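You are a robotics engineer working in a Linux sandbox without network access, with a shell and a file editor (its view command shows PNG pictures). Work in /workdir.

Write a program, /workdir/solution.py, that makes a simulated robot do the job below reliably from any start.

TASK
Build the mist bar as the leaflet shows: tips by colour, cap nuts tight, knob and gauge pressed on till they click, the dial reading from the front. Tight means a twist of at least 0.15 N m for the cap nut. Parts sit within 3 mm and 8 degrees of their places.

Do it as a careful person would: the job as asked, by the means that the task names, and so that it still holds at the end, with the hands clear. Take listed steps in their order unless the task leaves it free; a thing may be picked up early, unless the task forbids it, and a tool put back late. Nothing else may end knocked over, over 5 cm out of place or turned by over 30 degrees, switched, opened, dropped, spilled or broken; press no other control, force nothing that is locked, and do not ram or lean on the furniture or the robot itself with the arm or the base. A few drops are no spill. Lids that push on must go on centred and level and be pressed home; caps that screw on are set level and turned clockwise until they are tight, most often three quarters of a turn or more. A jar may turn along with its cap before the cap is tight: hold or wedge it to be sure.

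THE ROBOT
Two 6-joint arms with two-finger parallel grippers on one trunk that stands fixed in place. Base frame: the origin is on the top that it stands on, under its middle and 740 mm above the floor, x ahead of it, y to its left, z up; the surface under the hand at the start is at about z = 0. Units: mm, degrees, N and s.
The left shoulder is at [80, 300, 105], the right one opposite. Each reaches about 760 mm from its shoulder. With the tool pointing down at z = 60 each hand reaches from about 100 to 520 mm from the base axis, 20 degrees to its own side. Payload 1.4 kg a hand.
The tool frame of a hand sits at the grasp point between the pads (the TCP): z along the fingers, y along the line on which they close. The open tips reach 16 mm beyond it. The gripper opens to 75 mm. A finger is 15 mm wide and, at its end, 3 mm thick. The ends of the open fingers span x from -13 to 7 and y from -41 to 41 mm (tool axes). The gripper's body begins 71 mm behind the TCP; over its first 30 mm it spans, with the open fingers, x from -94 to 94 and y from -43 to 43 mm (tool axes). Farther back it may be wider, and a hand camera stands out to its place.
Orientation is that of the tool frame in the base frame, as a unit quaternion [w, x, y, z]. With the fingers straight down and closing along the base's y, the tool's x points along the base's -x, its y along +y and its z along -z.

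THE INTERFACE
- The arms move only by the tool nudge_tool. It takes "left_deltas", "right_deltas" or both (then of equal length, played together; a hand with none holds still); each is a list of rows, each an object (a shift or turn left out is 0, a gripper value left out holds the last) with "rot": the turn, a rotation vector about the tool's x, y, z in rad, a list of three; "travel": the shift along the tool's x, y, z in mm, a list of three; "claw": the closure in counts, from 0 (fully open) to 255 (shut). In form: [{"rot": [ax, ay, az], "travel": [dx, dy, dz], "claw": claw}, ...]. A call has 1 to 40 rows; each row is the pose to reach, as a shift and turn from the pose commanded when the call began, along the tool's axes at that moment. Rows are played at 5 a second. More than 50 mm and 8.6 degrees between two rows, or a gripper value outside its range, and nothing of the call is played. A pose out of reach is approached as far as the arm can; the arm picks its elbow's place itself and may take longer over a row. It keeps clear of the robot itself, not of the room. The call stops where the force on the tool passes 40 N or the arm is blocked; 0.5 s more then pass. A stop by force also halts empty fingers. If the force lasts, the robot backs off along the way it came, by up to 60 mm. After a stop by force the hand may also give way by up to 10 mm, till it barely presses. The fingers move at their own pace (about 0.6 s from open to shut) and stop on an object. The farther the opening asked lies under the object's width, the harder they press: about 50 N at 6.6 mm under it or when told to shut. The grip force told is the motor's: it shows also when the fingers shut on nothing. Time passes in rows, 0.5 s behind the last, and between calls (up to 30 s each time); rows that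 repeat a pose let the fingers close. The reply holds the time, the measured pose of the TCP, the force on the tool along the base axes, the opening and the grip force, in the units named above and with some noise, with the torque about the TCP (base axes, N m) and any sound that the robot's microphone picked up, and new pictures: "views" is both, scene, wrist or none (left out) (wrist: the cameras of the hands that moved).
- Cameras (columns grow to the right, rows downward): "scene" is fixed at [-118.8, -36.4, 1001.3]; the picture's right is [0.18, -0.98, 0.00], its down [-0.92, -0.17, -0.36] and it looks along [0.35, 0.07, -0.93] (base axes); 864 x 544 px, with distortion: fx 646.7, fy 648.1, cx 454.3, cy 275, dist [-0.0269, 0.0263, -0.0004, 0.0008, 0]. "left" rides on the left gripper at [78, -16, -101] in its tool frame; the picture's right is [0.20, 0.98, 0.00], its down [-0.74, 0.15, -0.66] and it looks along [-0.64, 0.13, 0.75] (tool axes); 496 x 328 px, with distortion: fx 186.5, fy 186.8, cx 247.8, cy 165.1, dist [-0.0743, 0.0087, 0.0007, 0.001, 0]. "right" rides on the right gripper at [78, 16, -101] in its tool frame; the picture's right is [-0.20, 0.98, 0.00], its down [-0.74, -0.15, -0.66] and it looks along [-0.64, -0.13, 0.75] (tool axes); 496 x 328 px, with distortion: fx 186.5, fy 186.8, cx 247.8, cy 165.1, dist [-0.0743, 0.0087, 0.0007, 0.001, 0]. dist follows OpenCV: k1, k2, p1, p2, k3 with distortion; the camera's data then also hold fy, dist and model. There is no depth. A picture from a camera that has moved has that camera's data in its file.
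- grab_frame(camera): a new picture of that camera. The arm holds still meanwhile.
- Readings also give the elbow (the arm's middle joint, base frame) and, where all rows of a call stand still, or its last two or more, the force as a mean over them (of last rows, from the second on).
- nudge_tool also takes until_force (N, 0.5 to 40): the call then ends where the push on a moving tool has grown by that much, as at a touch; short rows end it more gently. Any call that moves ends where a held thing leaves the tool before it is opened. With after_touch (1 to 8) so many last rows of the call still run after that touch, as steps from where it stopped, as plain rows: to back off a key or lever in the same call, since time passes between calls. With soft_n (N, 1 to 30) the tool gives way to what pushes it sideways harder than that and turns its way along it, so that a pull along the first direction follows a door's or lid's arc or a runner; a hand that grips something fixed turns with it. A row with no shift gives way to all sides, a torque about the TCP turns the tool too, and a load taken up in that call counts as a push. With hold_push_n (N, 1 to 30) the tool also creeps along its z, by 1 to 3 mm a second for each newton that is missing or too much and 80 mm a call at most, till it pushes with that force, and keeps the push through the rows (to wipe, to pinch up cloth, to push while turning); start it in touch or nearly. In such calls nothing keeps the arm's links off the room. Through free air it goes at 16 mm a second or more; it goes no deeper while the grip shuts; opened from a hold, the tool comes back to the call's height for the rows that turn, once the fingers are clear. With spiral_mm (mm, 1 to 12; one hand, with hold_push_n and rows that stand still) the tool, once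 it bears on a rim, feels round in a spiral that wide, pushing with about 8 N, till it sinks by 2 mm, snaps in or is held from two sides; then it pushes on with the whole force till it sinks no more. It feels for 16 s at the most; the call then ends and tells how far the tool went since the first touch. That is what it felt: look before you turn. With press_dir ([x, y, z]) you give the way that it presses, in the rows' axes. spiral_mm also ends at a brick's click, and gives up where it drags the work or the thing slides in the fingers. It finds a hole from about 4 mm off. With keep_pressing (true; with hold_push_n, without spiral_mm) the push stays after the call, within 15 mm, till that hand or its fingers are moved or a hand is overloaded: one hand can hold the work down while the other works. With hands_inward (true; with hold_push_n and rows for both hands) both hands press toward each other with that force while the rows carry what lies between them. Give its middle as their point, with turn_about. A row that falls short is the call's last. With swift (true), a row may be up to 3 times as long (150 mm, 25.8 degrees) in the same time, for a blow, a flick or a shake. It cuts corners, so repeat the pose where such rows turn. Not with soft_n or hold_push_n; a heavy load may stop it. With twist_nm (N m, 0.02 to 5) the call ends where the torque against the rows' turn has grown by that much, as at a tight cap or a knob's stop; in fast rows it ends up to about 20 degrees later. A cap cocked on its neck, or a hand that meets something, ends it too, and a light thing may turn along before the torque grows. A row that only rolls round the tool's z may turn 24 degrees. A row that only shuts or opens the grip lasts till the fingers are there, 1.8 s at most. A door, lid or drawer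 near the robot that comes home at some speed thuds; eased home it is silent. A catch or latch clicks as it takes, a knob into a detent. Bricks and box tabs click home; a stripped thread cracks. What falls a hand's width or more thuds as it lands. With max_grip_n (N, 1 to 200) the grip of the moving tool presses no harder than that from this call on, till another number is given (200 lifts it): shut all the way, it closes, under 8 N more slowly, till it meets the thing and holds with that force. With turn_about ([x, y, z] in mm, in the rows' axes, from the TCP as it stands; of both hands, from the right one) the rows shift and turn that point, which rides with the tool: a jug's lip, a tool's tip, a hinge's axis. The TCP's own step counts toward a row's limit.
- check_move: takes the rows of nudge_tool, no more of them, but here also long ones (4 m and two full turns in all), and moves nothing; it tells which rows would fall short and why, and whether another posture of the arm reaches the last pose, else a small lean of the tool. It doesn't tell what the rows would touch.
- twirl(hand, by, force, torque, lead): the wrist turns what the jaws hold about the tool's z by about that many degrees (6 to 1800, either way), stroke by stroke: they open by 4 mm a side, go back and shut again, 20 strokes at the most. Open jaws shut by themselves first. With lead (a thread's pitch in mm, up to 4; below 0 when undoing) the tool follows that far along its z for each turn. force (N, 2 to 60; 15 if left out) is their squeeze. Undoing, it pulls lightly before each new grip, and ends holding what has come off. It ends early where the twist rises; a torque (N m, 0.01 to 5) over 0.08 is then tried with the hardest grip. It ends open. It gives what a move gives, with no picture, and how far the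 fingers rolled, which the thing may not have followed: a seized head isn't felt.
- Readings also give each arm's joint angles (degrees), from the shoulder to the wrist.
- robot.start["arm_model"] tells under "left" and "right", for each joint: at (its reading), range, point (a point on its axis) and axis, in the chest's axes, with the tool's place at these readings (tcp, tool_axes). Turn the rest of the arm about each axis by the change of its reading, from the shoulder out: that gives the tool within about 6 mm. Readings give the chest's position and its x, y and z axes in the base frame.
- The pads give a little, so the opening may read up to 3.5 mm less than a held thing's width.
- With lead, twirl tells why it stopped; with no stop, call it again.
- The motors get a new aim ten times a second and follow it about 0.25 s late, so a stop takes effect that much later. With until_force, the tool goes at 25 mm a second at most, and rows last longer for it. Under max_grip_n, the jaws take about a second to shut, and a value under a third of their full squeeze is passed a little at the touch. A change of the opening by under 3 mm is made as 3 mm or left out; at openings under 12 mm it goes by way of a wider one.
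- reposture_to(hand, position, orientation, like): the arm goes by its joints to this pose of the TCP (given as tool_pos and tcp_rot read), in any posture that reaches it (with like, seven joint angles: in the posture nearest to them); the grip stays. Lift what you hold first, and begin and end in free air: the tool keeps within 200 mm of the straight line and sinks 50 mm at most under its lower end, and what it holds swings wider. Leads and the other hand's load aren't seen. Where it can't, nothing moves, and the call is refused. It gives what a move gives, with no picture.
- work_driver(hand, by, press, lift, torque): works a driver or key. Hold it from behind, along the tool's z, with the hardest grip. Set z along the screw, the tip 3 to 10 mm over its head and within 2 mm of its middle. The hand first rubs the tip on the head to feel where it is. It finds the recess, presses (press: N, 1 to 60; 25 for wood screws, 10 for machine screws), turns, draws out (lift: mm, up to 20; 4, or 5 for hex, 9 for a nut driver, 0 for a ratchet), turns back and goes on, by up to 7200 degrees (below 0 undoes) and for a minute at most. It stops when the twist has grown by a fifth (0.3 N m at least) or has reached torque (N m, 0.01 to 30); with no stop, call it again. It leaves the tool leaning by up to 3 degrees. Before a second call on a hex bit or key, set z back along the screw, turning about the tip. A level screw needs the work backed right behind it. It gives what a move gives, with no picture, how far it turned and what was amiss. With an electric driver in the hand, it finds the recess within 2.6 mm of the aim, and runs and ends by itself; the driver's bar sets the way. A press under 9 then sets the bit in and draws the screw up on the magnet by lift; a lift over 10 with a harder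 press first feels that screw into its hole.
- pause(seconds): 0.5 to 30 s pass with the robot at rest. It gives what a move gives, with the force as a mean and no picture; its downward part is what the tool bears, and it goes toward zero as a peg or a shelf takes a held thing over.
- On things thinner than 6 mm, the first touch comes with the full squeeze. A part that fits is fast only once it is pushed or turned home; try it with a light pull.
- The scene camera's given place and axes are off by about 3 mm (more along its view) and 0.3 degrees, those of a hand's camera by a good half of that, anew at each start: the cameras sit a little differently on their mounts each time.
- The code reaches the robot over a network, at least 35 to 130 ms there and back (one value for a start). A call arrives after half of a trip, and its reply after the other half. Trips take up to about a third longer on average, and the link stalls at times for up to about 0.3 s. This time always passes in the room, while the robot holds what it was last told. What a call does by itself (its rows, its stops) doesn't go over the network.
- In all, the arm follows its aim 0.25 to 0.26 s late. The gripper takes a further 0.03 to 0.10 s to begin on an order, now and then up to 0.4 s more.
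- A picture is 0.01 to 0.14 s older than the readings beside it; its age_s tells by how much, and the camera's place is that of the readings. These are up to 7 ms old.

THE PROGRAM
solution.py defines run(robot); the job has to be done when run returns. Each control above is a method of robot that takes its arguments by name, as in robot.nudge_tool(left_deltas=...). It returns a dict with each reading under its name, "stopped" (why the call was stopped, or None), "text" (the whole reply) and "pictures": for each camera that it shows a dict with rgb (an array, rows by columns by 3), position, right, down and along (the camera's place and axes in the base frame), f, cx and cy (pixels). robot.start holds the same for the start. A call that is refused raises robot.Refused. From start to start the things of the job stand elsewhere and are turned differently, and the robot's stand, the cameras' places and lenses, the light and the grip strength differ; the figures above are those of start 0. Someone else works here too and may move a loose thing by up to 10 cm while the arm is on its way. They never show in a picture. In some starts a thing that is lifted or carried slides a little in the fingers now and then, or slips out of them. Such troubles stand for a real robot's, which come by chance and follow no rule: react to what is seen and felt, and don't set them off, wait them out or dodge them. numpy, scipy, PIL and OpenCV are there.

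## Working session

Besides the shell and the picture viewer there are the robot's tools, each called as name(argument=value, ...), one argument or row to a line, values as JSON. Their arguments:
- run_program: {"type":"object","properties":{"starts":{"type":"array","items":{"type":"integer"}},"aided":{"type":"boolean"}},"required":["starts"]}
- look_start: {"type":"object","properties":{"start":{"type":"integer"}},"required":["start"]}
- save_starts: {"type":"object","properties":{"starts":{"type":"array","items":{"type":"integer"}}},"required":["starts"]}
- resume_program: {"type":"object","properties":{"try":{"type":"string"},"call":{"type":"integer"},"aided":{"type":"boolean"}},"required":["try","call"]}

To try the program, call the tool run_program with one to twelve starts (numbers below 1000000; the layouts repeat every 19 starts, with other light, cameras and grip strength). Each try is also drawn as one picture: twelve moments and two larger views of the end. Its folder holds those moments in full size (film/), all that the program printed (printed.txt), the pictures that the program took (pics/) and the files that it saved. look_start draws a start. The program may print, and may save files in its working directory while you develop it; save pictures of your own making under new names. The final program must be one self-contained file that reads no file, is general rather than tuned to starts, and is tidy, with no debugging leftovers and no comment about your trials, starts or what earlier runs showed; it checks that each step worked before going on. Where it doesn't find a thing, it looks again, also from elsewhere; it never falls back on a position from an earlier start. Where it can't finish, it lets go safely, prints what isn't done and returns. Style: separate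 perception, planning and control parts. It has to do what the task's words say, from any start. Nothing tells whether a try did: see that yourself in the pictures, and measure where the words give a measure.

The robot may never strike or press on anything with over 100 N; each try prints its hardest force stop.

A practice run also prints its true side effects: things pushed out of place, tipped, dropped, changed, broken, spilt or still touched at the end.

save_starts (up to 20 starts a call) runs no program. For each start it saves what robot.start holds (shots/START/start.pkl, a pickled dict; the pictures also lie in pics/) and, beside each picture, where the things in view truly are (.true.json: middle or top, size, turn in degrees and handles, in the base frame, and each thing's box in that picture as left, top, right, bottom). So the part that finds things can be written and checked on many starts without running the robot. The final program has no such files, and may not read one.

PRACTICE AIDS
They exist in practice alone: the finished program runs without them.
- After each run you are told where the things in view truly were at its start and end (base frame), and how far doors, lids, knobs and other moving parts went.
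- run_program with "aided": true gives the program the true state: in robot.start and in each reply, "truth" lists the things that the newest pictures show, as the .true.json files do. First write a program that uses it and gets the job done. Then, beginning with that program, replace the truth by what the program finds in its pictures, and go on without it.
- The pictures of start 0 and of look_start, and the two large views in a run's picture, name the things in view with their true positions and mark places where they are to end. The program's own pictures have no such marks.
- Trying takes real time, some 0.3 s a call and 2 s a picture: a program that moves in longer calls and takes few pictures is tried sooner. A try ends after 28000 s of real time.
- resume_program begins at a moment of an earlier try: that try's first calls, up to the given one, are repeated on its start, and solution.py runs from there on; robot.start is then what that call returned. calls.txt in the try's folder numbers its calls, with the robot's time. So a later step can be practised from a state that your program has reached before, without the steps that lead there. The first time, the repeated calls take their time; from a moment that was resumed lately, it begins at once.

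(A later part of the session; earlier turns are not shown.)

```bash
cd /workdir; cat src/e*.py src/f*.py
```

```text
# =============================================================================
# Perception: finding the boards, the leaflet and the parts
# =============================================================================

CELL = 2.0
TABLE_X, TABLE_Y = np.arange(0, 640, CELL), np.arange(-720, 720, CELL)
TABLE_GRID = np.stack(np.meshgrid(TABLE_X, TABLE_Y, indexing="ij"), -1)


def top_view(pictures, height, solids):
    """For each cell of a level plane, the share of each colour in the pictures that show it."""
    votes = np.zeros(TABLE_GRID.shape[:2] + (len(COLOURS),), "f4")
    for picture in pictures:
        distance = np.hypot(flat_distance(TABLE_GRID, picture.eye), picture.eye[2] - height)
        rows, columns = np.nonzero(distance < 460)
        pixels = picture.pixels(np.c_[TABLE_GRID[rows, columns], np.full(len(rows), height)])
        shown = picture.lens.shows(pixels)
        rows, columns, (across, down) = rows[shown], columns[shown], pixels[shown].round().astype(int).T
        rays = picture.lens.rays[::4, ::4] @ picture.camera[:3, :3].T
        depth = nearest_hit(picture.eye, rays.reshape(-1, 3), solids + picture.gripper()).reshape(rays.shape[:2])
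        clear = ndimage.minimum_filter(depth, 3)[down // 4, across // 4] > distance[rows, columns] - 6
        votes[rows, columns, picture.colours[down, across]] += clear * (200 / distance[rows, columns]) ** 2
    return votes / (votes.sum(-1, keepdims=True) + 0.05)


def share_of(view, *colours):
    return view[..., [COLOURS.index(colour) for colour in colours]].sum(-1)


def read_cells(image, points):
    """The values of a top view at some points."""
    cells = (np.asarray(points)[..., :2] - TABLE_GRID[0, 0]) / CELL
    return ndimage.map_coordinates(image, np.moveaxis(cells, -1, 0), order=1)


def best_rectangle(inside, outside, size, yaws):
    """The pose and score of the rectangle that `inside` fills best while `outside` surrounds it."""
    steps = np.arange(-norm(size) // 2 - 14, norm(size) // 2 + 15, CELL)
    grid = np.stack(np.meshgrid(steps, steps, [0], indexing="ij"), -1)[:, :, 0] - steps.mean() * np.array([1, 1, 0])
    best = -np.inf, None
    for yaw in yaws:
        beyond = (np.abs(grid @ turn(yaw * Z_AXIS))[..., :2] - np.array(size) / 2).max(-1)
        bands = (beyond > -10) & (beyond <= 0), (beyond > 0) & (beyond < 10)
        scores = sum(cv2.filter2D(image, -1, band.astype("f4") / band.sum(), borderType=cv2.BORDER_CONSTANT)
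                     for image, band in zip((inside, outside), bands)) / 2
        if scores.max() > best[0]:
            best = scores.max(), flat_pose(*TABLE_GRID[np.unravel_index(scores.argmax(), scores.shape)], yaw)
    return best


def find_leaflet(low_view):
    """The leaflet, by the line on which it meets the table; None if there is none."""
    paper = share_of(low_view, "white", "grey") * (TABLE_GRID[..., 0] > 330)
    score, frame = best_rectangle(paper, share_of(low_view, "table"), (30, LEAFLET_WIDTH), rad(np.arange(-30, 31)))
    return Fixture([(LEAFLET_BLOCK, pose())], frame @ pose(-12 * X_AXIS)) if score > 0.5 else None


def find_boards(low_view, strip_view):
    """The boards, from top views at the heights of their plates and of their strips."""
    def likelihood(board):
        """Dark holes tell which board it is and which way round; in doubt, its strip is at the back."""
        return read_cells(dark, apply(board.pose, board.layout.holes)).mean() + 0.2 * board.pose[0, 1]

    grey, table = (share_of(low_view + strip_view, *colours) / 2 for colours in (("grey", "white"), ("table",)))
    dark = cv2.blur(share_of(strip_view, "black"), (3, 3))
    boards = []
    for _ in BOARD_LAYOUTS:
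        score, frame = best_rectangle(grey, table, BOARD_SIZE, rad(np.arange(0, 180, 2)))
        if score < 0.6:
            break
        grey[flat_distance(TABLE_GRID, frame[:3, 3]) < 90] = 0
        choices = [Fixture(BOARD_BLOCKS + layout.pegs, frame @ flat_pose(0, 0, yaw), layout)
                   for layout in BOARD_LAYOUTS for yaw in (0, np.pi)]
        boards.append(max(choices, key=likelihood))
    return boards


@dataclass(eq=False)
class Part:
    kind: Kind
    pose: np.ndarray
    score: float = 0.0

    @property
    def middle(self):
        return apply(self.pose, self.kind.shape.middle)

    @property
    def axis(self):
        return self.pose[:3, 2]

    @property
    def upright(self):
        return self.axis[2] > 0.95

    @property
    def keyed(self):
        """Whether its turn about its axis is known and has to be kept track of."""
        return self.kind is GAUGE and self.upright

    def solids(self):
        return [(self.kind.shape, self.pose)]


POOR_SCORE, FAIR_SCORE, GOOD_SCORE, SURE_SCORE = 0.45, 0.7, 1.1, 1.35  # of sightings
score_of = itemgetter(0)
POINTING_ERROR = 0.5  # pixels by which a calibrated picture may be off


def nearest_views(pictures, point, solids, count):
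    """The pictures with the closest clear view down on a point."""
    def clear(picture):
        way = point - picture.eye
        return (unit(way)[2] < -np.sin(rad(22)) and picture.lens.shows(picture.pixels(point), 8)
                and nearest_hit(picture.eye, unit(way)[None], solids + picture.gripper())[0] > norm(way) - 15)
    return list(itertools.islice(filter(clear, sorted(pictures, key=lambda picture: norm(picture.eye - point))), count))


def best_shift(sightings, spread, error=POINTING_ERROR):
    """The shift of the things sighted that fits the sightings best, if it is about as large as `spread`."""
    shift = np.zeros(3)
    for tolerance in (np.inf, 9, 9):
        normal, pull = np.diag(np.array(spread, float) ** -2), np.zeros(3)
        for seen in sightings:
            pixel, slopes = jacobian(seen.picture.pixels, seen.point + shift)
            weight, miss = np.linalg.inv(np.linalg.inv(seen.precision) + error ** 2 * np.eye(2)), seen.pixel - pixel
            weight /= 1 + miss @ weight @ miss / tolerance
            normal, pull = normal + slopes.T @ weight @ slopes, pull + slopes.T @ weight @ (miss + slopes @ shift)
        shift = np.linalg.solve(normal, pull)
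    return shift


def located(part, views, solids, reach):
    """The part, shifted by up to `reach` mm along the table to where the pictures show it, and scored there."""
    def sightings(frame, reach):
        found = [sight(view, part.kind.shape, frame, solids + view.gripper(),
                       int(np.ceil(reach / view.mm_per_pixel(part.middle)))) for view in views]
        return [seen for seen in found if seen]
    fair = [seen for seen in sightings(part.pose, reach) if seen.score > FAIR_SCORE]
    if not fair:
        return Part(part.kind, part.pose)
    frame = shifted(part.pose, best_shift(fair, (30, 30, 0.01)))
    if abs(part.axis[2]) < 0.9:
        motions = np.array([np.r_[X_AXIS, 0, 0, 0], np.r_[Y_AXIS, 0, 0, 0],
                            pivot(frame, apply(frame, part.kind.shape.middle), 0.2 * Z_AXIS)])
        frame = fitted(fair[0].picture, part.kind.shape, frame, solids + fair[0].picture.gripper(), motions)
    scores = sorted((seen.score for seen in sightings(frame, 0.5)), reverse=True)
    return Part(part.kind, frame, float(np.mean(scores[:max(2, len(scores) - 1)] or 0)))


def look_alikes(part):
    """The poses that a lying part is easily mistaken for: shifted along its length, or turned end for end."""
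    along = unit(part.axis * (1, 1, 0)) * part.kind.shape.bound
    return [Part(part.kind, pose(part.middle + share * along, turn(yaw * Z_AXIS)) @ shifted(part.pose, -part.middle))
            for yaw in (0, np.pi) for share in (-0.6, -0.3, 0, 0.3, 0.6)]


def needle_turn(views):
    """By how much to turn the gauge about its axis for its x to point to the top of the dial.

    Each view is a picture with the gauge's pose in it. The needle is the longest thin dark line from the middle.
    """
    angles, radii = rad(np.arange(0, 360, 2)), np.arange(3, 13)
    face = np.dstack([np.outer(np.cos(angles), radii), np.outer(np.sin(angles), radii)])
    face = np.pad(face, ((0, 0), (0, 0), (0, 1)), constant_values=GAUGE.shape.top)
    evidence = 0
    for picture, frame in views:
        grey = cv2.remap(smoothed(picture)[0][..., 1], picture.pixels(apply(frame, face)).astype("f4"), None, cv2.INTER_LINEAR)
        line = np.minimum(np.roll(grey, 12, 0), np.roll(grey, -12, 0)) - grey
        evidence = evidence + np.sort(line, 1)[:, :6].mean(1).clip(0)
    return wrap(angles[ndimage.gaussian_filter1d(evidence, 1.5, mode="wrap").argmax()] - NEEDLE_ANGLE)


def colour_spots(kind, views):
    """Points where the top views show a spot of the kind's colour, the most distinct first."""
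    size = 2 * int(kind.shape.radius / CELL / 1.5) + 1
    shares = [view @ credit_for(kind.colour) ** 3 for view in views.values()]
    contrast = np.array([cv2.blur(share, (size, size)) - cv2.blur(share, (3 * size,) * 2) for share in shares])
    best = contrast.max(0)
    rows, columns = np.nonzero((best == ndimage.maximum_filter(best, size + 2)) & (best > 0.15))
    heights = np.array(list(views))[contrast[:, rows, columns].argmax(0)]
    return np.c_[TABLE_GRID[rows, columns], heights][np.argsort(-best[rows, columns])]


class Scene:
    """What is known of the things on the table."""

    VIEW_HEIGHTS = 3, STRIP_TOP, 24, 40

    def __init__(self, arms):
        self.robot_solids = [(MAST, pose())] + [(ARM_FOOT, pose(arm.base)) for arm in arms]
        self.bar = self.leaflet = self.patch_colours = self.bare_table = None
        self.boards, self.loose, self.marks = [], [], []
        self.stacks = [[] for _ in PORT_PLACES]  # the parts on each port

    @property
    def fitted(self):
        return [part for stack in self.stacks for part in stack]

    def fixed_solids(self):
        fixtures = [fixture for fixture in (self.bar, self.leaflet, *self.boards) if fixture]
        return self.robot_solids + [solid for fixture in fixtures for solid in fixture.solids()]

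    def solids(self, without=None):
        return self.fixed_solids() + [solid for part in self.loose + self.fitted if part is not without
                                      for solid in part.solids()]

    def port(self, number):
        """The pose of a port's mouth."""
        return self.bar.pose @ pose(PORT_PLACES[number])

    def on_table(self, point, margin=0):
        middle = self.bar.pose[1, 3] if self.bar else 0
        return abs(point[1] - middle) < TABLE_HALF_WIDTH - margin

    def calibrate(self, pictures):
        """Finds the bar and calibrates the arms against it. Tells whether that worked."""
        found = find_bar(pictures)
        if found is None:
            return False
        self.bar, self.patch_colours, patches = found
        fingers = [mark for picture in pictures if picture.opening > 10 for mark in finger_marks(picture)]
        adjust(fingers + patches, 6)
        for reach in (8, 3):
            self.marks = fingers + [mark for picture in pictures for mark in port_marks(picture, self.bar, reach)]
            adjust(self.marks)
        return True

    def port_sightings(self, arm):
        return sum(mark.thing is self.bar and mark.picture.arm is arm for mark in self.marks)

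    def bar_shift(self, picture, held=()):
        """How far the ports lie from their known places, as this one picture has it."""
        sightings = []
        for number, shape in enumerate(PORT_SHAPES):
            others = [solid for solid in self.solids() if solid[0] is not shape] + picture.gripper() + list(held)
            seen = sight(picture, shape, self.port(number), others, 4)
            if seen and seen.edge_score > 0.3 and seen.colour_score > 0.3:
                sightings.append(seen)
        return best_shift(sightings, (2, 2, 2), 0.2)

    def mouth(self, picture, number, held):
        """The point on the table under a port's axis, or under the peg that stands in it, as this picture has it."""
        shift = self.bar_shift(picture, held)
        for peg in (part for part in self.stacks[number] if part.kind in (STRAINER, SPOOL)):
            seen = sight(picture, peg.kind.shape, shifted(peg.pose, shift), self.solids(peg) + picture.gripper() + held, 2)
            if seen and seen.score > GOOD_SCORE:
                shift = shift + best_shift([seen], (0.4, 0.4, 0.01), 0.2)
        return self.port(number)[:3, 3] * (1, 1, 0) + shift

    def refine_calibration(self, pictures):
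        """Adds the standing parts to the marks, which carries the calibration to all of the table."""
        for part in (part for part in self.loose if part.axis[2] > 0.99 and part.score > GOOD_SCORE):
            solids = self.solids(without=part)
            for picture in nearest_views(pictures, part.middle, solids, 10):
                seen = sight(picture, part.kind.shape, part.pose, solids + picture.gripper(), 3)
                if seen and seen.score > GOOD_SCORE and seen.share > 0.8 and norm(picture.eye - part.middle) < 400:
                    self.marks.append(Mark(part, part.kind.shape.middle, picture, seen.pixel, seen.precision))
        adjust(self.marks)

    def find_fixtures(self, pictures):
        low_view, strip_view = (top_view(pictures, height, self.robot_solids + self.bar.solids())
                                for height in self.VIEW_HEIGHTS[:2])
        self.bare_table = share_of(low_view, "table") > 0.6
        self.leaflet = find_leaflet(low_view)
        self.boards = find_boards(low_view, strip_view)

    def missing(self, kind):
        return kind.count - sum(part.kind is kind for part in self.loose + self.fitted)

    def find_parts(self, pictures):
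        """Looks in the pictures for all parts whose place is not known."""
        tall = self.robot_solids + [solid for fixture in (self.bar, self.leaflet) if fixture for solid in fixture.solids()]
        views = {height: top_view(pictures, height, tall) for height in self.VIEW_HEIGHTS}
        found = []
        for kind in filter(self.missing, KINDS):
            own = []
            points = filter(self.may_hold_part, [*self.seats(kind), *colour_spots(kind, views)])
            for point in itertools.islice(points, 8 + 4 * kind.count):
                if sum(part.score > SURE_SCORE for part in own) >= self.missing(kind):
                    break
                part = self.examine(kind, point, pictures)
                rivals = [other for other in own if flat_distance(part.middle, other.middle) < 11]
                if part.score > max([FAIR_SCORE] + [other.score for other in rivals]) and self.may_hold_part(part.middle):
                    own = [other for other in own if other not in rivals] + [part]
            found += own
        for part in sorted(found, key=lambda part: -part.score):
            if self.missing(part.kind) and self.may_hold_part(part.middle):
                self.add_loose(part, pictures)

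    def add_loose(self, part, pictures):
        if part.keyed:
            solids = self.solids()
            views = [(view, located(part, [view], solids, 3).pose) for view in nearest_views(pictures, part.middle, solids, 4)]
< truncated lines 297-422 >
...e or self.follow_slip(picture, solids):
            return self.fit(picture, picture.tool @ self.frame, others, 0.3, 0.02)
        return None

    def stands_at(self, picture, frame, height):
        """Takes note of the true height of the part's foot, which one camera can't tell from its distance."""
        ray = unit(frame[:3, 3] - picture.eye)
        foot = frame[:3, 3] + ray * (height - frame[2, 3]) / ray[2]
        self.frame = pose(apply(inverse(picture.tool), foot), self.frame[:3, :3])
        self.height_known = True


# =============================================================================
# Planning: grasps, detours over the table, and paths
# =============================================================================

DOWNWARD = np.diag([-1.0, 1.0, -1.0])
TRAVEL_HEIGHT = 88.0          # of the lowest point of the hand and of what it holds
SPINS = rad(np.arange(0, 360, 15))
UPRIGHT_TILTS, OTHER_TILTS = rad([0, -10, 10, 20, 30]), rad([-39, -36, -24, -12, 0, 12, 24, 36, 42, 46])
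STROKE = SPINS[:7]            # the turns through which the hand goes back between two grips of a cap nut
DETOUR_COST = 6.0
NO_WAY, cost_of = (np.inf, None), itemgetter(0)


def pointing(yaw, tilt=0.0):
    """The orientation of a tool whose fingers point down and lean by `tilt` toward the heading `yaw`."""
    return turn(yaw * Z_AXIS) @ turn(-tilt * Y_AXIS) @ DOWNWARD


@lru_cache(maxsize=None)
def gripper_points(openings):
    """Points that cover the gripper at some openings, and the extra room that each should have."""
    pieces = [(piece.surface(gap) + side * opening / 2 * Y_AXIS, room) for opening in openings for side in FINGERS
              for piece, gap, room in zip(FINGERS[side], (5, 11), (0, 1))]
    pieces += [(block.surface(30), 5) for block in GRIPPER_BLOCKS]
    return np.vstack([points for points, _ in pieces]), np.concatenate([[room] * len(points) for points, room in pieces])


def room_around(arm, tools, openings, solids):
    """For each tool pose, how much room the gripper and its camera have to spare."""
    points, needed = gripper_points(openings)
    camera = apply(arm.nominal_mount, CAMERA_BLOCK.corners)
    points, needed = np.vstack([points, camera]), np.r_[needed, [5] * len(camera)]
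    placed = points @ np.swapaxes(tools[:, :3, :3], 1, 2) + tools[:, None, :3, 3]
    return (np.minimum(clearances(placed, solids), placed[..., 2]) - needed).min(1)


def reach_costs(arm, tools):
    """For each tool pose, how awkward it is for the arm; inf where it is out of reach."""
    joints = arm.solve(tools)
    miss = arm.tool(joints) - tools
    low, high = arm.usable_limits()
    spare = deg(np.minimum(joints - low, high - joints)).min(-1)
    reached = (norm(miss[..., :3, 3], axis=-1) < 0.5) & (np.abs(miss[..., :3, :3]).max((-1, -2)) < 0.005) & (spare > 1.5)
    ends = arm.chain(joints)[1][..., [1, 2, 3, 5], :]
    links = np.linspace(ends[..., :-1, :], ends[..., 1:, :], 7)
    room = np.minimum(flat_distance(links, (0, 0)) - 100, flat_distance(links, arm.base * (1, -1, 1)) - 150).min((0, -1))
    costs = (10 - spare).clip(0) ** 2 / 20 + 0.4 * joints[..., 5] ** 2 + (40 - room).clip(0) ** 2 / 400
    return np.where(reached & (room > 0), costs, np.inf)


def pose_costs(arm, tools, openings, solids):
    """For each tool pose, how hard it is to work there, coming from above; inf where it can't be done."""
    costs = np.full(len(tools), np.inf)
    near = np.flatnonzero((tools[:, 2, 2] < -0.55) & (flat_distance(tools[:, :3, 3], arm.base) < 700))
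    if len(near):
        costs[near] = reach_costs(arm, np.array([tools[near], raised(tools[near], 30)])).max(0)
    reached = np.flatnonzero(np.isfinite(costs))
    if len(reached):
        room = room_around(arm, tools[reached], openings, solids)
        costs[reached] += np.where(room > 0.3, (6 - room).clip(0) ** 2 / 4, np.inf)
    return costs


def view_costs(arm, tools, point, solids):
    """For each tool pose, a cost for not seeing a point from there, and for not seeing it from higher up."""
    ways = (np.concatenate([tools, raised(tools, 70)]) @ arm.nominal_mount)[:, :3, 3] - point
    solids = [solid for solid in solids if clearances(point[None], [solid])[0] > 3]
    return 2.0 * (nearest_hit(point, unit(ways), solids) < norm(ways, axis=1)).reshape(2, -1).sum(0)


def stances(frame):
    """The poses that look the same as this one for a round part, and have a level y for the pads to close along."""
    axis = frame[:3, 2]
    if abs(axis[2]) > 0.95:
        return [frame @ flat_pose(0, 0, spin) for spin in SPINS]
    across = unit(np.cross(Z_AXIS, axis))
    return [pose(frame[:3, 3], np.c_[np.cross(side * across, axis), side * across, axis]) for side in (-1, 1)]


def grasp_at(kind, stance, tilt, floor):
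    """The tool's pose for taking a part, with the fingertips as deep as the floor allows."""
    rotation = pointing(heading_of(stance[:3, 1]) - np.pi / 2, tilt)
    tool = pose(apply(stance, kind.grip.height * Z_AXIS) + (kind.grip.depth - FINGER_REACH) * rotation[:, 2], rotation)
    lowest = max(floor + 1, apply(stance, kind.grip.height * Z_AXIS)[2] - kind.grip.depth)
    return shifted(tool, (lowest - apply(tool, FINGERTIP)[:, 2].min()) * rotation[:, 2] / rotation[2, 2])


def leanings(shape, frame):
    """The frame of a standing part, and leaning ones from which the part settles there, each with a cost."""
    lean = 0.5 * np.arctan2(shape.profile[shape.profile[:, 1] < shape.bottom + 0.1, 0].max(), shape.middle[2])
    return [(raised(frame @ pose(rotation=turn(angle * Y_AXIS)), shape.radius * np.sin(abs(angle))), 3.0 * bool(angle))
            for angle in (0, -lean, lean)]


@dataclass
class Move:
    """One hand takes a part and brings it to another pose."""
    arm: Arm
    part: Part
    grasp: np.ndarray     # the tool's pose when it takes the part
    opening: float        # of the fingers as they come down
    goal: np.ndarray      # the part's pose at the end
    release: np.ndarray   # the tool's pose there
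    cost: float


def is_on_table(goal):
    return goal[2, 3] < 21


class Planner:
    """Chooses the arm, the grasp and any detours by which a part gets to its place."""

    def __init__(self, scene, arms):
        self.scene, self.arms = scene, arms
        self.failures = []  # moves that went wrong

    def distrust(self, kind, arm, tools):
        """For each tool pose, an extra cost for being like one at which a move went wrong."""
        costs = np.zeros(len(tools))
        for move in (move for move in self.failures if move.arm is arm and move.part.kind is kind):
            for failed in (move.grasp, move.release):
                alike = np.einsum("nij,ij->n", tools[:, :3, :3], failed[:3, :3]) > 1 + 2 * np.cos(rad(25))
                costs += (flat_distance(tools[:, :3, 3], failed[:3, 3]) < 20) * (1 + 2 * alike)
        return costs

    def grasps(self, part, arm, tilts):
        """For each way of holding the part, the best grasp, as (grip, tool pose, opening, cost).

        The grip is the tool's pose in the part's frame.
        """
        kind, solids, floor = part.kind, self.scene.solids(without=part), self.scene.floor_at(part.middle)
        frames, flange = stances(part.pose), [(kind.flange, part.pose)] if kind.flange else []
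        groups = [frames] if len(frames) > 2 and not part.keyed else [[frame] for frame in frames]
        for group, tilt in itertools.product(groups, tilts):
            tools = np.array([grasp_at(kind, frame, tilt, floor) for frame in group])
            openings = [kind.grip.width + spare for spare in (14, 8)]
            costs = np.array([pose_costs(arm, tools, (opening, kind.grip.width), solids + flange) + extra
                              for opening, extra in zip(openings, (0, 1.5))])
            costs += view_costs(arm, tools, part.middle, solids) + self.distrust(kind, arm, tools)
            width, best = np.unravel_index(costs.argmin(), costs.shape)
            if np.isfinite(costs.min()):
                grip = inverse(part.pose if part.keyed else group[best]) @ tools[best]
                yield grip, tools[best], openings[width], costs.min()

    def release(self, part, arm, grip, goal):
        """The cost and the tool's pose of the best way to hold a part at a goal, which is a port or the table."""
        kind, solids = part.kind, self.scene.solids(without=part)
        options = [(frame, 0.0) for frame in ([goal] if part.keyed and not is_on_table(goal) else stances(goal))]
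        if is_on_table(goal) and goal[2, 2] > 0.95 and not part.upright:
            options = [option for frame, _ in options for option in leanings(kind.shape, frame)]
        frames, extras = map(np.array, zip(*options))
        tools, short = frames @ grip, 0 if is_on_table(goal) else kind.fit.release - kind.fit.seat
        costs = pose_costs(arm, raised(tools, short), (kind.grip.width + 8,), solids)
        if kind is NUT and short:
            costs = np.max([np.roll(costs, -steps) for steps in range(len(STROKE))], 0)
        costs += extras + self.distrust(kind, arm, tools)
        return costs.min(), tools[costs.argmin()]

    def moves(self, part, goals):
        """For each arm and goal, the best move there, if there is one."""
        best = {}
        for arm in self.arms:
            for grip, grasp, opening, cost in self.grasps(part, arm, UPRIGHT_TILTS if part.upright else OTHER_TILTS):
                cost += (deg(np.arccos(-grasp[2, 2].clip(-1, 1))) / 10) ** 2 * part.upright
                for number, goal in enumerate(goals):
                    more, release = self.release(part, arm, grip, goal)
                    if cost + more < getattr(best.get((arm, number)), "cost", np.inf):
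                        best[arm, number] = Move(arm, part, grasp, opening, goal, release, cost + more)
        return sorted(best.values(), key=lambda move: move.cost)

    def free_spots(self, part, arms, count):
        """Open places on the table that the arms reach with ease."""
        points = np.pad(TABLE_GRID[::8, ::8], ((0, 0), (0, 0), (0, 1)), constant_values=2)
        bare = ndimage.distance_transform_edt(self.scene.bare_table)[::8, ::8] * CELL
        room = clearances(points, self.scene.solids(without=part), 70.0)
        awkward = sum((np.abs(flat_distance(points, arm.base) - 300) - 70).clip(0) for arm in arms)
        merit = np.where((bare > 12) & (room > 20), room - 0.4 * awkward - 0.03 * flat_distance(points, part.middle), -np.inf)
        spots = []
        while len(spots) < count and np.isfinite(merit.max()):
            spots.append(points[np.unravel_index(merit.argmax(), merit.shape)] * (1, 1, 0))
            merit[flat_distance(points, spots[-1]) < 45] = -np.inf
        return spots

    def resting_places(self, part):
        """Poses on the table in which the part may be put down: first the upright ones, then those on its side."""
        shape = part.kind.shape
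        spots = [spot for arms in (self.arms, *zip(self.arms)) for spot in self.free_spots(part, arms, len(arms) + 1)]
        yield [flat_pose(*spot[:2], 0) for spot in spots]
        if not part.upright:
            lean, height = min(shape.rests(), key=lambda rest: abs(rest[0] - np.pi / 2))
            yield [pose(spot + height * Z_AXIS, turn(yaw * Z_AXIS) @ turn(lean * Y_AXIS)) @ pose(-shape.middle)
                   for spot in spots[::2] for yaw in SPINS[::3]]

    def best_way(self, part, goal, detours):
        """The cost and the first move of the easiest way to the goal by at most so many stops on the table."""
        ways = [(move.cost, move) for move in self.moves(part, [goal])] if part.upright else []
        for rests in self.resting_places(part) if detours else []:
            if min(ways, default=NO_WAY, key=cost_of)[0] < (2 if part.upright else np.inf) * DETOUR_COST:
                break
            for move in self.moves(part, rests)[:8]:
                onward, _ = self.best_way(Part(part.kind, move.goal), goal, detours - 1)
                ways.append((DETOUR_COST + move.cost + onward, move))
                if detours > 1 and np.isfinite(onward):
                    break
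        return min([NO_WAY] + ways, key=cost_of)

    def next_move(self, kind, goal):
        """The first move of the easiest way to bring a part of this kind to the goal; None if there is no way."""
        parts = [part for part in self.scene.loose if part.kind is kind]
        for detours in range(3):
            cost, move = min([NO_WAY] + [self.best_way(part, goal, detours) for part in parts], key=cost_of)
            if cost < (np.inf if detours else 2 * DETOUR_COST):
                break
        return move


class HoleSearch:
    """Where to aim a part next, given that the camera may be a little off and where the part did not go in.

    Places are offsets from the hole as seen, along and across the camera's line of sight.
    """

    DOUBT, CAPTURE = np.array([1.5, 0.7]), 0.7

    def __init__(self):
        self.places = np.stack(np.meshgrid(*[np.arange(-5, 5.1, 0.25)] * 2), -1)
        self.odds = (1 + ((self.places / self.DOUBT) ** 2).sum(-1) / 4) ** -3

    def next_place(self):
        return self.places.reshape(-1, 2)[ndimage.gaussian_filter(self.odds, 2).argmax()]

    def rule_out(self, place):
        self.odds *= 1 - 0.8 * np.exp(-(norm(self.places - place, axis=-1) / self.CAPTURE) ** 2 / 2)


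def above(tool, held=()):
    """The tool pose, raised if need be till the gripper and the points that it holds are at travel height."""
    lowest = apply(tool, np.vstack([gripper_points((40,))[0], *held]))[:, 2].min()
    return raised(tool, max(0.0, TRAVEL_HEIGHT - lowest))


def route(arm, start, end, solids):
    """Joint readings that lead from one raised posture to another, drawn in and up where that is needed."""
    shares = np.linspace(0, 1, 25)[:, None]
    plain = start + shares * (end - start)
    tools = arm.tool(plain)
    tools[:, 2, 3] = np.linspace(tools[0, 2, 3], tools[-1, 2, 3], len(tools))
    inward = unit((arm.base - tools[:, :3, 3]) * (1, 1, 0))
    choices = []
    for pull, lift in ((0, 0), (50, 10), (100, 30), (150, 60), (-50, 30), (-100, 60)):
        path = arm.solve(shifted(tools, np.sin(np.pi * shares) * (pull * inward + lift * Z_AXIS)), plain)
        room = room_around(arm, arm.tool(path), (40,), solids)
        choices.append((room.min(), path[1:]))
        if room.min() > min(12, room[0] - 1, room[-1] - 1):
            break
    return max(choices, key=lambda choice: choice[0])[1]


def arm_solids(arm, joints, opening):
    """An arm's links and gripper as obstacles, each with its pose."""
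    ends = arm.chain(joints)[1][[1, 2, 3, 5]]
    links = [(cylinder(50, norm(end - start)), pose(start, turn_onto(Z_AXIS, unit(end - start))))
             for start, end in zip(ends, ends[1:])]
    tool = arm.tool(joints)
    return links + [(solid, tool @ frame) for solid, frame in gripper_solids(opening)]
```

```bash
cd /workdir; sed -n 290,431p src/e*.py
```

```text
            if self.missing(part.kind) and self.may_hold_part(part.middle):
                self.add_loose(part, pictures)

    def add_loose(self, part, pictures):
        if part.keyed:
            solids = self.solids()
            views = [(view, located(part, [view], solids, 3).pose) for view in nearest_views(pictures, part.middle, solids, 4)]
            part.pose = part.pose @ flat_pose(0, 0, needle_turn(views) if views else 0)
        self.loose.append(part)

    def seat_of(self, kind, port):
        """The pose of a part that is home on a port."""
        return raised(self.port(port), kind.fit.seat - PORT_TOP)

    def seen_on(self, port, kind, pictures):
        """The part of this kind on a port, as low as any picture shows it there; None if none shows it."""
        seat, solids, parts = self.seat_of(kind, port), self.solids(), []
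        for picture in nearest_views(pictures, apply(seat, kind.shape.top * Z_AXIS), solids, 4):
            frame = shifted(seat, self.bar_shift(picture, [(kind.shape, seat)]))
            found = [(seen.score - 0.15 * bool(lift), lift, seen) for lift in (0, 5, 10, 15, 20)
                     if (seen := sight(picture, kind.shape, raised(frame, lift), solids + picture.gripper(), 3, 0.2))]
            score, lift, seen = max(found, default=(0, 0, None), key=score_of)
            trace('   seen_on %.2f' % score, seen and '%.2f %.1f' % (seen.colour_score, lift + best_shift([seen], (0.3, 0.3, 10))[2]))  #DEV
            if score > 0.9 and seen.colour_score > 0.25:
                parts.append(Part(kind, raised(seat, lift + best_shift([seen], (0.3, 0.3, 10))[2]), score))
        return min(parts, default=None, key=lambda part: part.pose[2, 3])

    def may_hold_part(self, point):
        """Whether a point is on the table and clear of everything known that may look like a part."""
        point = np.r_[point[:2], 20]
        holes = [apply(board.pose, hole) for board in self.boards for hole in board.layout.holes]
        taken = holes + [part.middle for part in self.loose] + [self.port(number)[:3, 3] for number in range(5)]
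        solids = self.robot_solids + self.bar.solids()[1:] + (self.leaflet.solids() if self.leaflet else [])
        return self.on_table(point) and flat_distance(taken, point).min() > 11 and clearances(point[None], solids)[0] > 3

    def seats(self, kind):
        """The places where the boards hold parts of a kind."""
        return [apply(board.pose, seat) for board in self.boards for owner, seat in board.layout.seats if owner is kind]

    def floor_at(self, point):
        """The height of the level surface on which a part would rest at a point."""
        flats = [solid for solid in self.fixed_solids() if isinstance(solid[0], Convex)]
        rays = unit(np.array([(x, y, -1000.0) for x in (-3, 3) for y in (-3, 3)]))  # a foot may overhang an edge
        return max(0.0, 1000 - nearest_hit(np.r_[point[:2], 1000], rays, flats).min())

    def poses_at(self, kind, point):
        """The poses in which a part may rest with its colour at a point of the table."""
        for seat in self.seats(kind):
            if flat_distance(seat, point) < 9:
                return [pose(seat)]
        shape, floor = kind.shape, self.floor_at(point)
        coloured = [band for band, material in enumerate(shape.materials) if material == kind.colour]
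        along = np.mean(shape.profile[coloured, 1]) - shape.middle[2]
        rotations = [(turn(yaw * Z_AXIS) @ turn(lean * Y_AXIS), height) for lean, height in shape.rests()
                     for yaw in rad(np.arange(0, 360, 24) if np.sin(lean) > 0.1 else [0])]
        return [pose(np.r_[point[:2] - along * rotation[:2, 2], floor + height] - rotation @ shape.middle, rotation)
                for rotation, height in rotations]

    def examine(self, kind, point, pictures, likely_axis=Z_AXIS):
        """The best reading of the pictures as a part of this kind near a point."""
        solids = self.solids()

        def checked(part, reach):
            return located(part, nearest_views(pictures, part.middle, solids, 5), solids, reach)

        views = nearest_views(pictures, point, solids, 1)
        guesses = [located(Part(kind, frame), views, solids, 8) for frame in self.poses_at(kind, point)]
        guesses = sorted(guesses, key=lambda part: -part.score - abs(part.axis[2]) ** 9)[:4]
        parts = [checked(part, 5) for part in guesses]
        best = max(parts, key=lambda part: part.score)
        if best.score > FAIR_SCORE and abs(best.axis[2]) < 0.9:
            parts += [checked(part, 3) for part in look_alikes(best)]
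        return max(parts, key=lambda part: part.score + 0.08 * part.axis @ likely_axis)


class Hold:
    """A part between the fingers. Its `frame` is its pose in the tool's frame."""

    SWINGS = rad([-45, -30, -20, -13, -7, 7, 13, 20, 30, 45])

    def __init__(self, picture, part):
        self.kind, self.height_known = part.kind, False
        frame, pinch = inverse(picture.tool) @ part.pose, part.kind.grip.height * Z_AXIS
        axis = unit(frame[:3, 2] * (1, 0, 1))  # the pads square it up
        rotation = turn_onto(frame[:3, 2], axis) @ frame[:3, :3] if part.keyed else np.c_[np.cross(Y_AXIS, axis), Y_AXIS, axis]
        self.frame = pose(apply(frame, pinch), rotation) @ pose(-pinch)

    def corners(self):
        """Points that enclose the part, in the tool's frame."""
        shape = self.kind.shape
        return apply(self.frame, list(itertools.product(*[(-shape.radius, shape.radius)] * 2, (shape.bottom, shape.top))))

    def swing(self, tool, frame, angle):
        """The step by which the part swings about the line between the pads."""
        return pivot(frame, apply(frame, self.kind.grip.height * Z_AXIS), angle * tool[:3, 1])

    def fit(self, picture, frame, others, slide, swing):
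        """The pose near `frame` that the picture shows, if the part may slide and swing by about so much."""
        tool = picture.tool
        shifts = np.c_[np.diag([0.7, 0.4, slide]) @ tool[:3, :3].T, np.zeros((3, 3))]
        return fitted(picture, self.kind.shape, frame, others, np.vstack([shifts, self.swing(tool, frame, swing)]))

    def follow_slip(self, picture, solids):
        """Takes note of any slide or swing in the fingers. Tells whether the picture shows the part."""
        tool, shape, others = picture.tool, self.kind.shape, solids + picture.gripper()

        def reading(angle, reach):
            frame = moved(tool @ self.frame, self.swing(tool, tool @ self.frame, angle))
            seen = sight(picture, shape, frame, others, reach) if reach else None
            if seen:
                frame = shifted(frame, best_shift([seen], (1, 1, 2)))
            frame = self.fit(picture, frame, others, 0.7, 0.02 if angle else 1e-4)
            doubt = (0.4 if self.kind in TIPS.values() else 0.12) * bool(angle) + 0.01 * reach
            return match(picture, shape, frame, others) - doubt, frame

        readings = [reading(0, 0), reading(0, 4)] + [reading(angle, 0) for angle in self.SWINGS]
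        if max(readings, key=score_of)[0] < FAIR_SCORE:
            readings += [reading(angle, 12) for angle in (0, *self.SWINGS)]
        score, frame = max(readings, key=score_of)
        step = step_between(tool @ self.frame, frame)
        trace('   slip? %.2f/%.2f' % (readings[0][0], score), step[:3] @ tool[:3, :3], '%.0f' % deg(step[3:] @ tool[:3, 1]), truth(self.kind, apply(frame, shape.middle)))  #DEV
        if score < POOR_SCORE:
            return False
        self.frame = inverse(tool) @ frame
        self.height_known &= norm(step[:3]) < 1.5 and norm(step[3:]) < 0.05
        return True

    def seen_in(self, picture, solids):
        """The part's pose as the picture shows it; None if it is not there."""
        others = solids + picture.gripper()
        seen = sight(picture, self.kind.shape, picture.tool @ self.frame, others, 3)
        in_place = seen and seen.score > FAIR_SCORE and norm(seen.pixel - picture.pixels(seen.point)) < 2
        if in_place or self.follow_slip(picture, solids):
            return self.fit(picture, picture.tool @ self.frame, others, 0.3, 0.02)
        return None

    def stands_at(self, picture, frame, height):
        """Takes note of the true height of the part's foot, which one camera can't tell from its distance."""
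        ray = unit(frame[:3, 3] - picture.eye)
        foot = frame[:3, 3] + ray * (height - frame[2, 3]) / ray[2]
        self.frame = pose(apply(inverse(picture.tool), foot), self.frame[:3, :3])
        self.height_known = True
```

```bash
cd /workdir; cat src/g*.py src/h*.py
```

```text
# =============================================================================
# Control: moving one hand
# =============================================================================

FULL_OPENING = 75.0
ROWS_PER_CALL = 20
SHOULDER, WRIST = [1], [3, 4]  # the joints that lift the tool, and those that swing it sideways
JOINT_LAG = rad([0.17, 0.24, 0.2, 0.27, 0.2, 0.2])  # by which friction keeps each joint behind its aim


class Trouble(Exception):
    """A step did not go as planned."""


class Stopped(Trouble):
    """The robot ended a move early."""


class Hand:
    """One arm with its gripper and camera. All poses given to it are true poses."""

    def __init__(self, robot, side):
        self.robot, self.side = robot, side
        start, view = robot.start, robot.start["pictures"][side]
        self.arm = Arm(start["arm_model"][side], pose(start["chest position"], squared_up(start["chest axes"])), None)
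        self.arm.nominal_mount = inverse(self.arm.home_tool) @ self.read_camera(view)
        self.lens, self.clicks = Lens(view), 0
        self.take_in(start)
        self.aim = self.joints

    @staticmethod
    def read_camera(view):
        return pose(view["position"], squared_up([view["right"], view["down"], view["along"]]))

    def take_in(self, reply):
        """Updates the hand's state from a reply."""
        w, x, y, z = reply[self.side + "_tcp_rot"]
        reading = pose(reply[self.side + "_tool_pos"], Rotation.from_quat([x, y, z, w]).as_matrix())
        view = (reply.get("pictures") or {}).get(self.side)
        if view:
            reading[:3, :3] = (self.read_camera(view) @ inverse(self.arm.nominal_mount))[:3, :3]
        joints = rad(reply[self.side + "_joint angles"])[self.arm.real]
        self.joints = self.arm.solve_read(reading, joints, (joints - 0.1, joints + 0.1), 3)
        self.opening = reply[self.side + "_width"]
        self.clicks += any(sound in reply["text"].partition("heard:")[2] for sound in ("snap", "click"))
        self.reply = reply
        self.picture = Picture(view["rgb"], self.lens, self.arm, self.joints, self.opening) if view else None

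    def send(self, control, **arguments):
        try:
            self.take_in(control(**arguments))
        except self.robot.Refused as refusal:
            raise Trouble(f"the robot refused a move ({refusal})") from refusal

    @property
    def tool(self):
        return self.arm.tool(self.joints)

    def strides(self, waypoints, speed):
        """How many rows each step between some joint readings takes at `speed` mm a second."""
        tools = self.arm.read_tool(waypoints)
        turns = Rotation.from_matrix(tools[1:, :3, :3] @ np.swapaxes(tools[:-1, :3, :3], 1, 2)).magnitude()
        return np.maximum(norm(np.diff(tools[:, :3, 3], axis=0), axis=1) / (0.2 * speed), turns / rad(7)) + 1e-9

    def play(self, path, opening=None, look=False, **options):
        """Sends the aim along a path of joint readings, a row or more each."""
        path = np.vstack([self.aim, path])
        path = np.vstack([np.linspace(start, end, int(np.ceil(rows / 1.1)) + 1)[1:]
                          for start, end, rows in zip(path, path[1:], self.strides(path, 200))])
        for first in range(0, len(path), ROWS_PER_CALL):
            piece = path[first:first + ROWS_PER_CALL]
            steps = inverse(self.arm.read_tool(self.aim)) @ self.arm.read_tool(piece)
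            rows = [{"travel": step[:3, 3].tolist(), "rot": turn_vector(step[:3, :3]).tolist()} for step in steps]
            if opening is not None:
                for row in rows:
                    row["claw"] = int(round(255 * np.clip(1 - opening / FULL_OPENING, 0, 1)))
            views = "wrist" if look and first + ROWS_PER_CALL >= len(path) else "none"
            self.send(self.robot.nudge_tool, **{self.side + "_deltas": rows}, views=views, **options)
            self.aim = piece[-1]
            if self.reply["stopped"]:
                trace('  STOP', self.reply["stopped"][:90], calls())  #DEV
                self.aim = self.joints
                raise Stopped(f"the {self.side} hand was {self.reply['stopped']}")
            if "out of reach" in self.reply["text"]:
                short = norm(step_between(self.tool, self.arm.tool(self.aim))[:3])
                trace('  REACH', short, [line for line in self.reply["text"].split('\n') if 'reach' in line], calls())  #DEV
                self.relax()
                if short > 12:
                    raise Trouble(f"the {self.side} hand does not reach far enough")

    def relax(self):
        """Sets the robot's aim to where the hand is. A call that stops or falls short leaves it a little off."""
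        joints = self.joints
        reading = self.arm.read_tool(joints)
        self.send(self.robot.reposture_to, hand=self.side, like=self.reply[self.side + "_joint angles"],
                  position=reading[:3, 3].tolist(),
                  orientation=np.roll(Rotation.from_matrix(reading[:3, :3]).as_quat(), 1).tolist())
        self.aim = joints

    def hold(self, rows=1, **options):
        self.play([self.aim] * rows, **options)

    def look(self):
        """A picture from where the hand is now."""
        if self.picture is None:
            self.hold(look=True)
        return self.picture

    def follow(self, waypoints, speed=150.0, **options):
        """Goes smoothly through closely spaced joint readings, at most at `speed` mm a second."""
        waypoints = np.vstack([self.aim, waypoints])
        progress = np.r_[0, np.cumsum(self.strides(waypoints, speed))]
        pace = np.minimum(1, 0.4 + 0.3 * np.arange(500))
        paces = next(paces for paces in (np.minimum(pace[:count], pace[:count][::-1]) for count in range(1, 500))
                     if paces.sum() >= progress[-1])
        marks = np.cumsum(paces) / paces.sum() * progress[-1]
        path = np.stack([np.interp(marks, progress, joint) for joint in waypoints.T], -1)
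        self.play(list(path) + [path[-1]] * options.get("look", False), **options)

    def aim_for(self, joints):
        """The aim that should bring the joints to rest at these readings, given their friction."""
        way = joints - self.joints
        lag = self.aim - self.joints
        lag = np.sign(way) * np.clip(np.sign(way) * lag, 0.5 * JOINT_LAG, 3 * JOINT_LAG)
        lag = np.where(np.abs(way) > rad(0.7), np.sign(way) * JOINT_LAG, lag)
        aim = np.where(np.abs(way) > rad(0.04), joints + lag, self.aim)
        return aim.clip(self.arm.limits[0] + 0.002, self.arm.limits[1] - 0.002)

    def glide(self, target, speed=60.0, **options):
        """Moves the tool along a straight line."""
        start = self.tool
        step = step_between(start, target)
        shares = np.linspace(0, 1, 2 + int(norm(step[:3]) / 8 + norm(step[3:]) / 0.1))[1:]
        path = self.arm.solve(np.array([moved(start, share * step) for share in shares]),
                              np.tile(self.joints, (len(shares), 1)))
        self.follow(path + self.aim_for(path[-1]) - path[-1], speed, **options)

    def slopes(self, point):
        """For each joint, how a point that rides with the tool moves as the joint turns."""
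        _, points, axes = self.arm.chain(self.arm.true_joints(self.joints, self.arm.errors))
        return np.cross(axes, point - self.arm.drift(self.arm.errors) - points)

    def inch(self, point, shift, moving, rows=1, **options):
        """Shifts a point that rides with the tool by turning only some joints. Friction keeps the others still."""
        way = np.zeros(6)
        way[moving] = np.linalg.lstsq(self.slopes(point)[moving].T, shift, rcond=None)[0]
        low, high = self.arm.usable_limits()
        if (np.minimum(self.joints + way - low, high - self.joints - way)[moving] < rad(0.5)).any():
            return self.glide(shifted(self.tool, shift), 25, **options)
        aim = np.where(np.abs(way) > rad(0.06), self.aim_for(self.joints + way), self.joints)
        self.play([aim - way * (1 - row / rows) for row in range(1, rows + 1)], **options)

    def wiggle(self, size=rad(1.2), **options):
        """Stirs with the wrist, which works a part that has caught its hole further in."""
        angles = np.arange(0, 5 * np.pi + 0.1, np.pi / 3)
        sizes = size * np.minimum(1, (angles[-1] - angles) / (2 * np.pi))
        path = np.tile(self.aim, (len(angles), 1))
        path[:, WRIST] += sizes[:, None] * np.c_[np.cos(angles), np.sin(angles)]
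        self.play(list(path), **options)

    def pushing(self, path, force):
        """The aims that make the tool push down with a force (N) along a path of joint readings."""
        return np.array([joints + self.arm.lead_for(joints, -force * Z_AXIS) for joints in path])

    def press(self, force):
        self.play(self.pushing([self.joints] * 3, force))

    def ease(self):
        """Takes the strain off the joints, so that the hand does not spring when it lets go."""
        self.play([self.joints])

    def close(self, force, look=False):
        """Shuts the fingers with the strain taken off, as that shakes the joints free to follow their aim."""
        self.play([self.joints] * 2, opening=0, max_grip_n=force, look=look)

    def open(self, opening):
        self.hold(2, opening=opening)


# =============================================================================
# Control: looking around, taking parts and putting them in
# =============================================================================

# Where the left hand looks from, as x, y, z, yaw and tilt; the right hand mirrors them.
INNER_VIEWS = [(260, 300, 135, 0, 0), (230, 120, 135, 0, 0), (200, 150, 135, -100, 0), (200, 0, 130, -90, 0),
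               (260, -10, 125, 35, 8)]
OUTER_VIEWS = [(320, 0, 120, -30, 10), (340, 110, 130, 0, 0), (340, 190, 130, -85, -8), (330, 330, 135, 15, 0),
               (320, 480, 130, 10, 10), (240, 490, 135, 70, 0), (170, 420, 125, 100, 0)]
VIEW_CHANGES = [(0, 0, 0, 0, 0), (-45, 35, -10, 30, 0), (30, -35, 0, -30, 10), (-70, -20, -10, -40, -10)]
PARKED = 230, 360, 140, 20, 0


def view_pose(hand, x, y, z, yaw, tilt):
    side = np.sign(hand.arm.base[1])
    return pose((x, side * y, z), pointing(side * rad(yaw), rad(tilt)))


def view_poses(hand, views, change):
    return [view_pose(hand, *view) for view in np.add(views, change)]


class Worker:
    """Moves the two hands over the table, one at a time."""

    def __init__(self, robot):
        self.hands = [Hand(robot, side) for side in ("left", "right")]
        self.scene = Scene([hand.arm for hand in self.hands])
        self.planner = Planner(self.scene, [hand.arm for hand in self.hands])
        self.busy, self.view_changes = None, itertools.cycle(VIEW_CHANGES)

    def hand_of(self, arm):
        return next(hand for hand in self.hands if hand.arm is arm)

    def travel(self, hand, tool, held=(), **options):
        """Takes the hand over the things on the table to above a pose, after parking the other hand."""
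        other = next(each for each in self.hands if each is not hand)
        if self.busy is other:
            self.travel(other, view_pose(other, *PARKED))
        self.busy = hand
        if above(hand.tool, held)[2, 3] > hand.tool[2, 3] + 6:
            hand.glide(above(hand.tool, held), 100)
        solids = self.scene.solids() + arm_solids(other.arm, other.joints, other.opening)
        end = hand.arm.solve(above(tool, held))
        path = route(hand.arm, hand.joints, end, solids)
        hand.follow(path + hand.aim_for(end) - end, 200, **options)

    def views(self, hand, tools, opening=0):
        """Pictures from those of some tool poses that have room."""
        pictures = []
        for tool in tools:
            reached = hand.arm.tool(hand.arm.solve(tool))
            if self.scene.on_table(tool[:3, 3], 50) and room_around(hand.arm, reached[None], (0,), self.scene.solids())[0] > 15:
                with contextlib.suppress(Trouble):
                    self.travel(hand, tool, opening=opening, look=True)
                    pictures.append(hand.look())
        return pictures

    def survey(self):
        """Looks over the whole table, calibrates the arms and finds the things. Tells whether the bar was found."""
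        scene, pictures = self.scene, [hand.look() for hand in self.hands]
        for change in itertools.islice(self.view_changes, len(VIEW_CHANGES)):
            for hand in self.hands:
                tools = view_poses(hand, INNER_VIEWS, change)
                pictures += self.views(hand, tools[:1], 75) + self.views(hand, tools[1:2], 20) + self.views(hand, tools[2:])
            if scene.calibrate(pictures):
                scene.leaflet = find_leaflet(top_view(pictures, 3, scene.robot_solids + scene.bar.solids()))
            for hand, order in zip(self.hands[::-1], (1, -1)):
                pictures += self.views(hand, view_poses(hand, OUTER_VIEWS[::order], change))
            if scene.calibrate(pictures) and min(scene.port_sightings(hand.arm) for hand in self.hands) >= 8:
                trace('sightings', [scene.port_sightings(hand.arm) for hand in self.hands], 'bar yaw %.1f' % deg(heading_of(scene.bar.pose[:, 0])))  #DEV
                scene.find_fixtures(pictures)
                scene.find_parts(pictures)
                scene.refine_calibration(pictures)
                return True
        return False

    def look_again(self):
        """Forgets where the loose parts were and finds them anew, each time from other places. Returns the pictures."""
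        scene, pictures = self.scene, []
        change = next(self.view_changes)
        for hand in sorted(self.hands, key=lambda hand: hand is not self.busy):
            pictures += self.views(hand, view_poses(hand, INNER_VIEWS + OUTER_VIEWS, change))
        scene.loose = []
        scene.find_fixtures(pictures)
        scene.find_parts(pictures)
        return pictures

    def park(self):
        with contextlib.suppress(Trouble):
            if self.busy:
                self.travel(self.busy, view_pose(self.busy, *PARKED))
```

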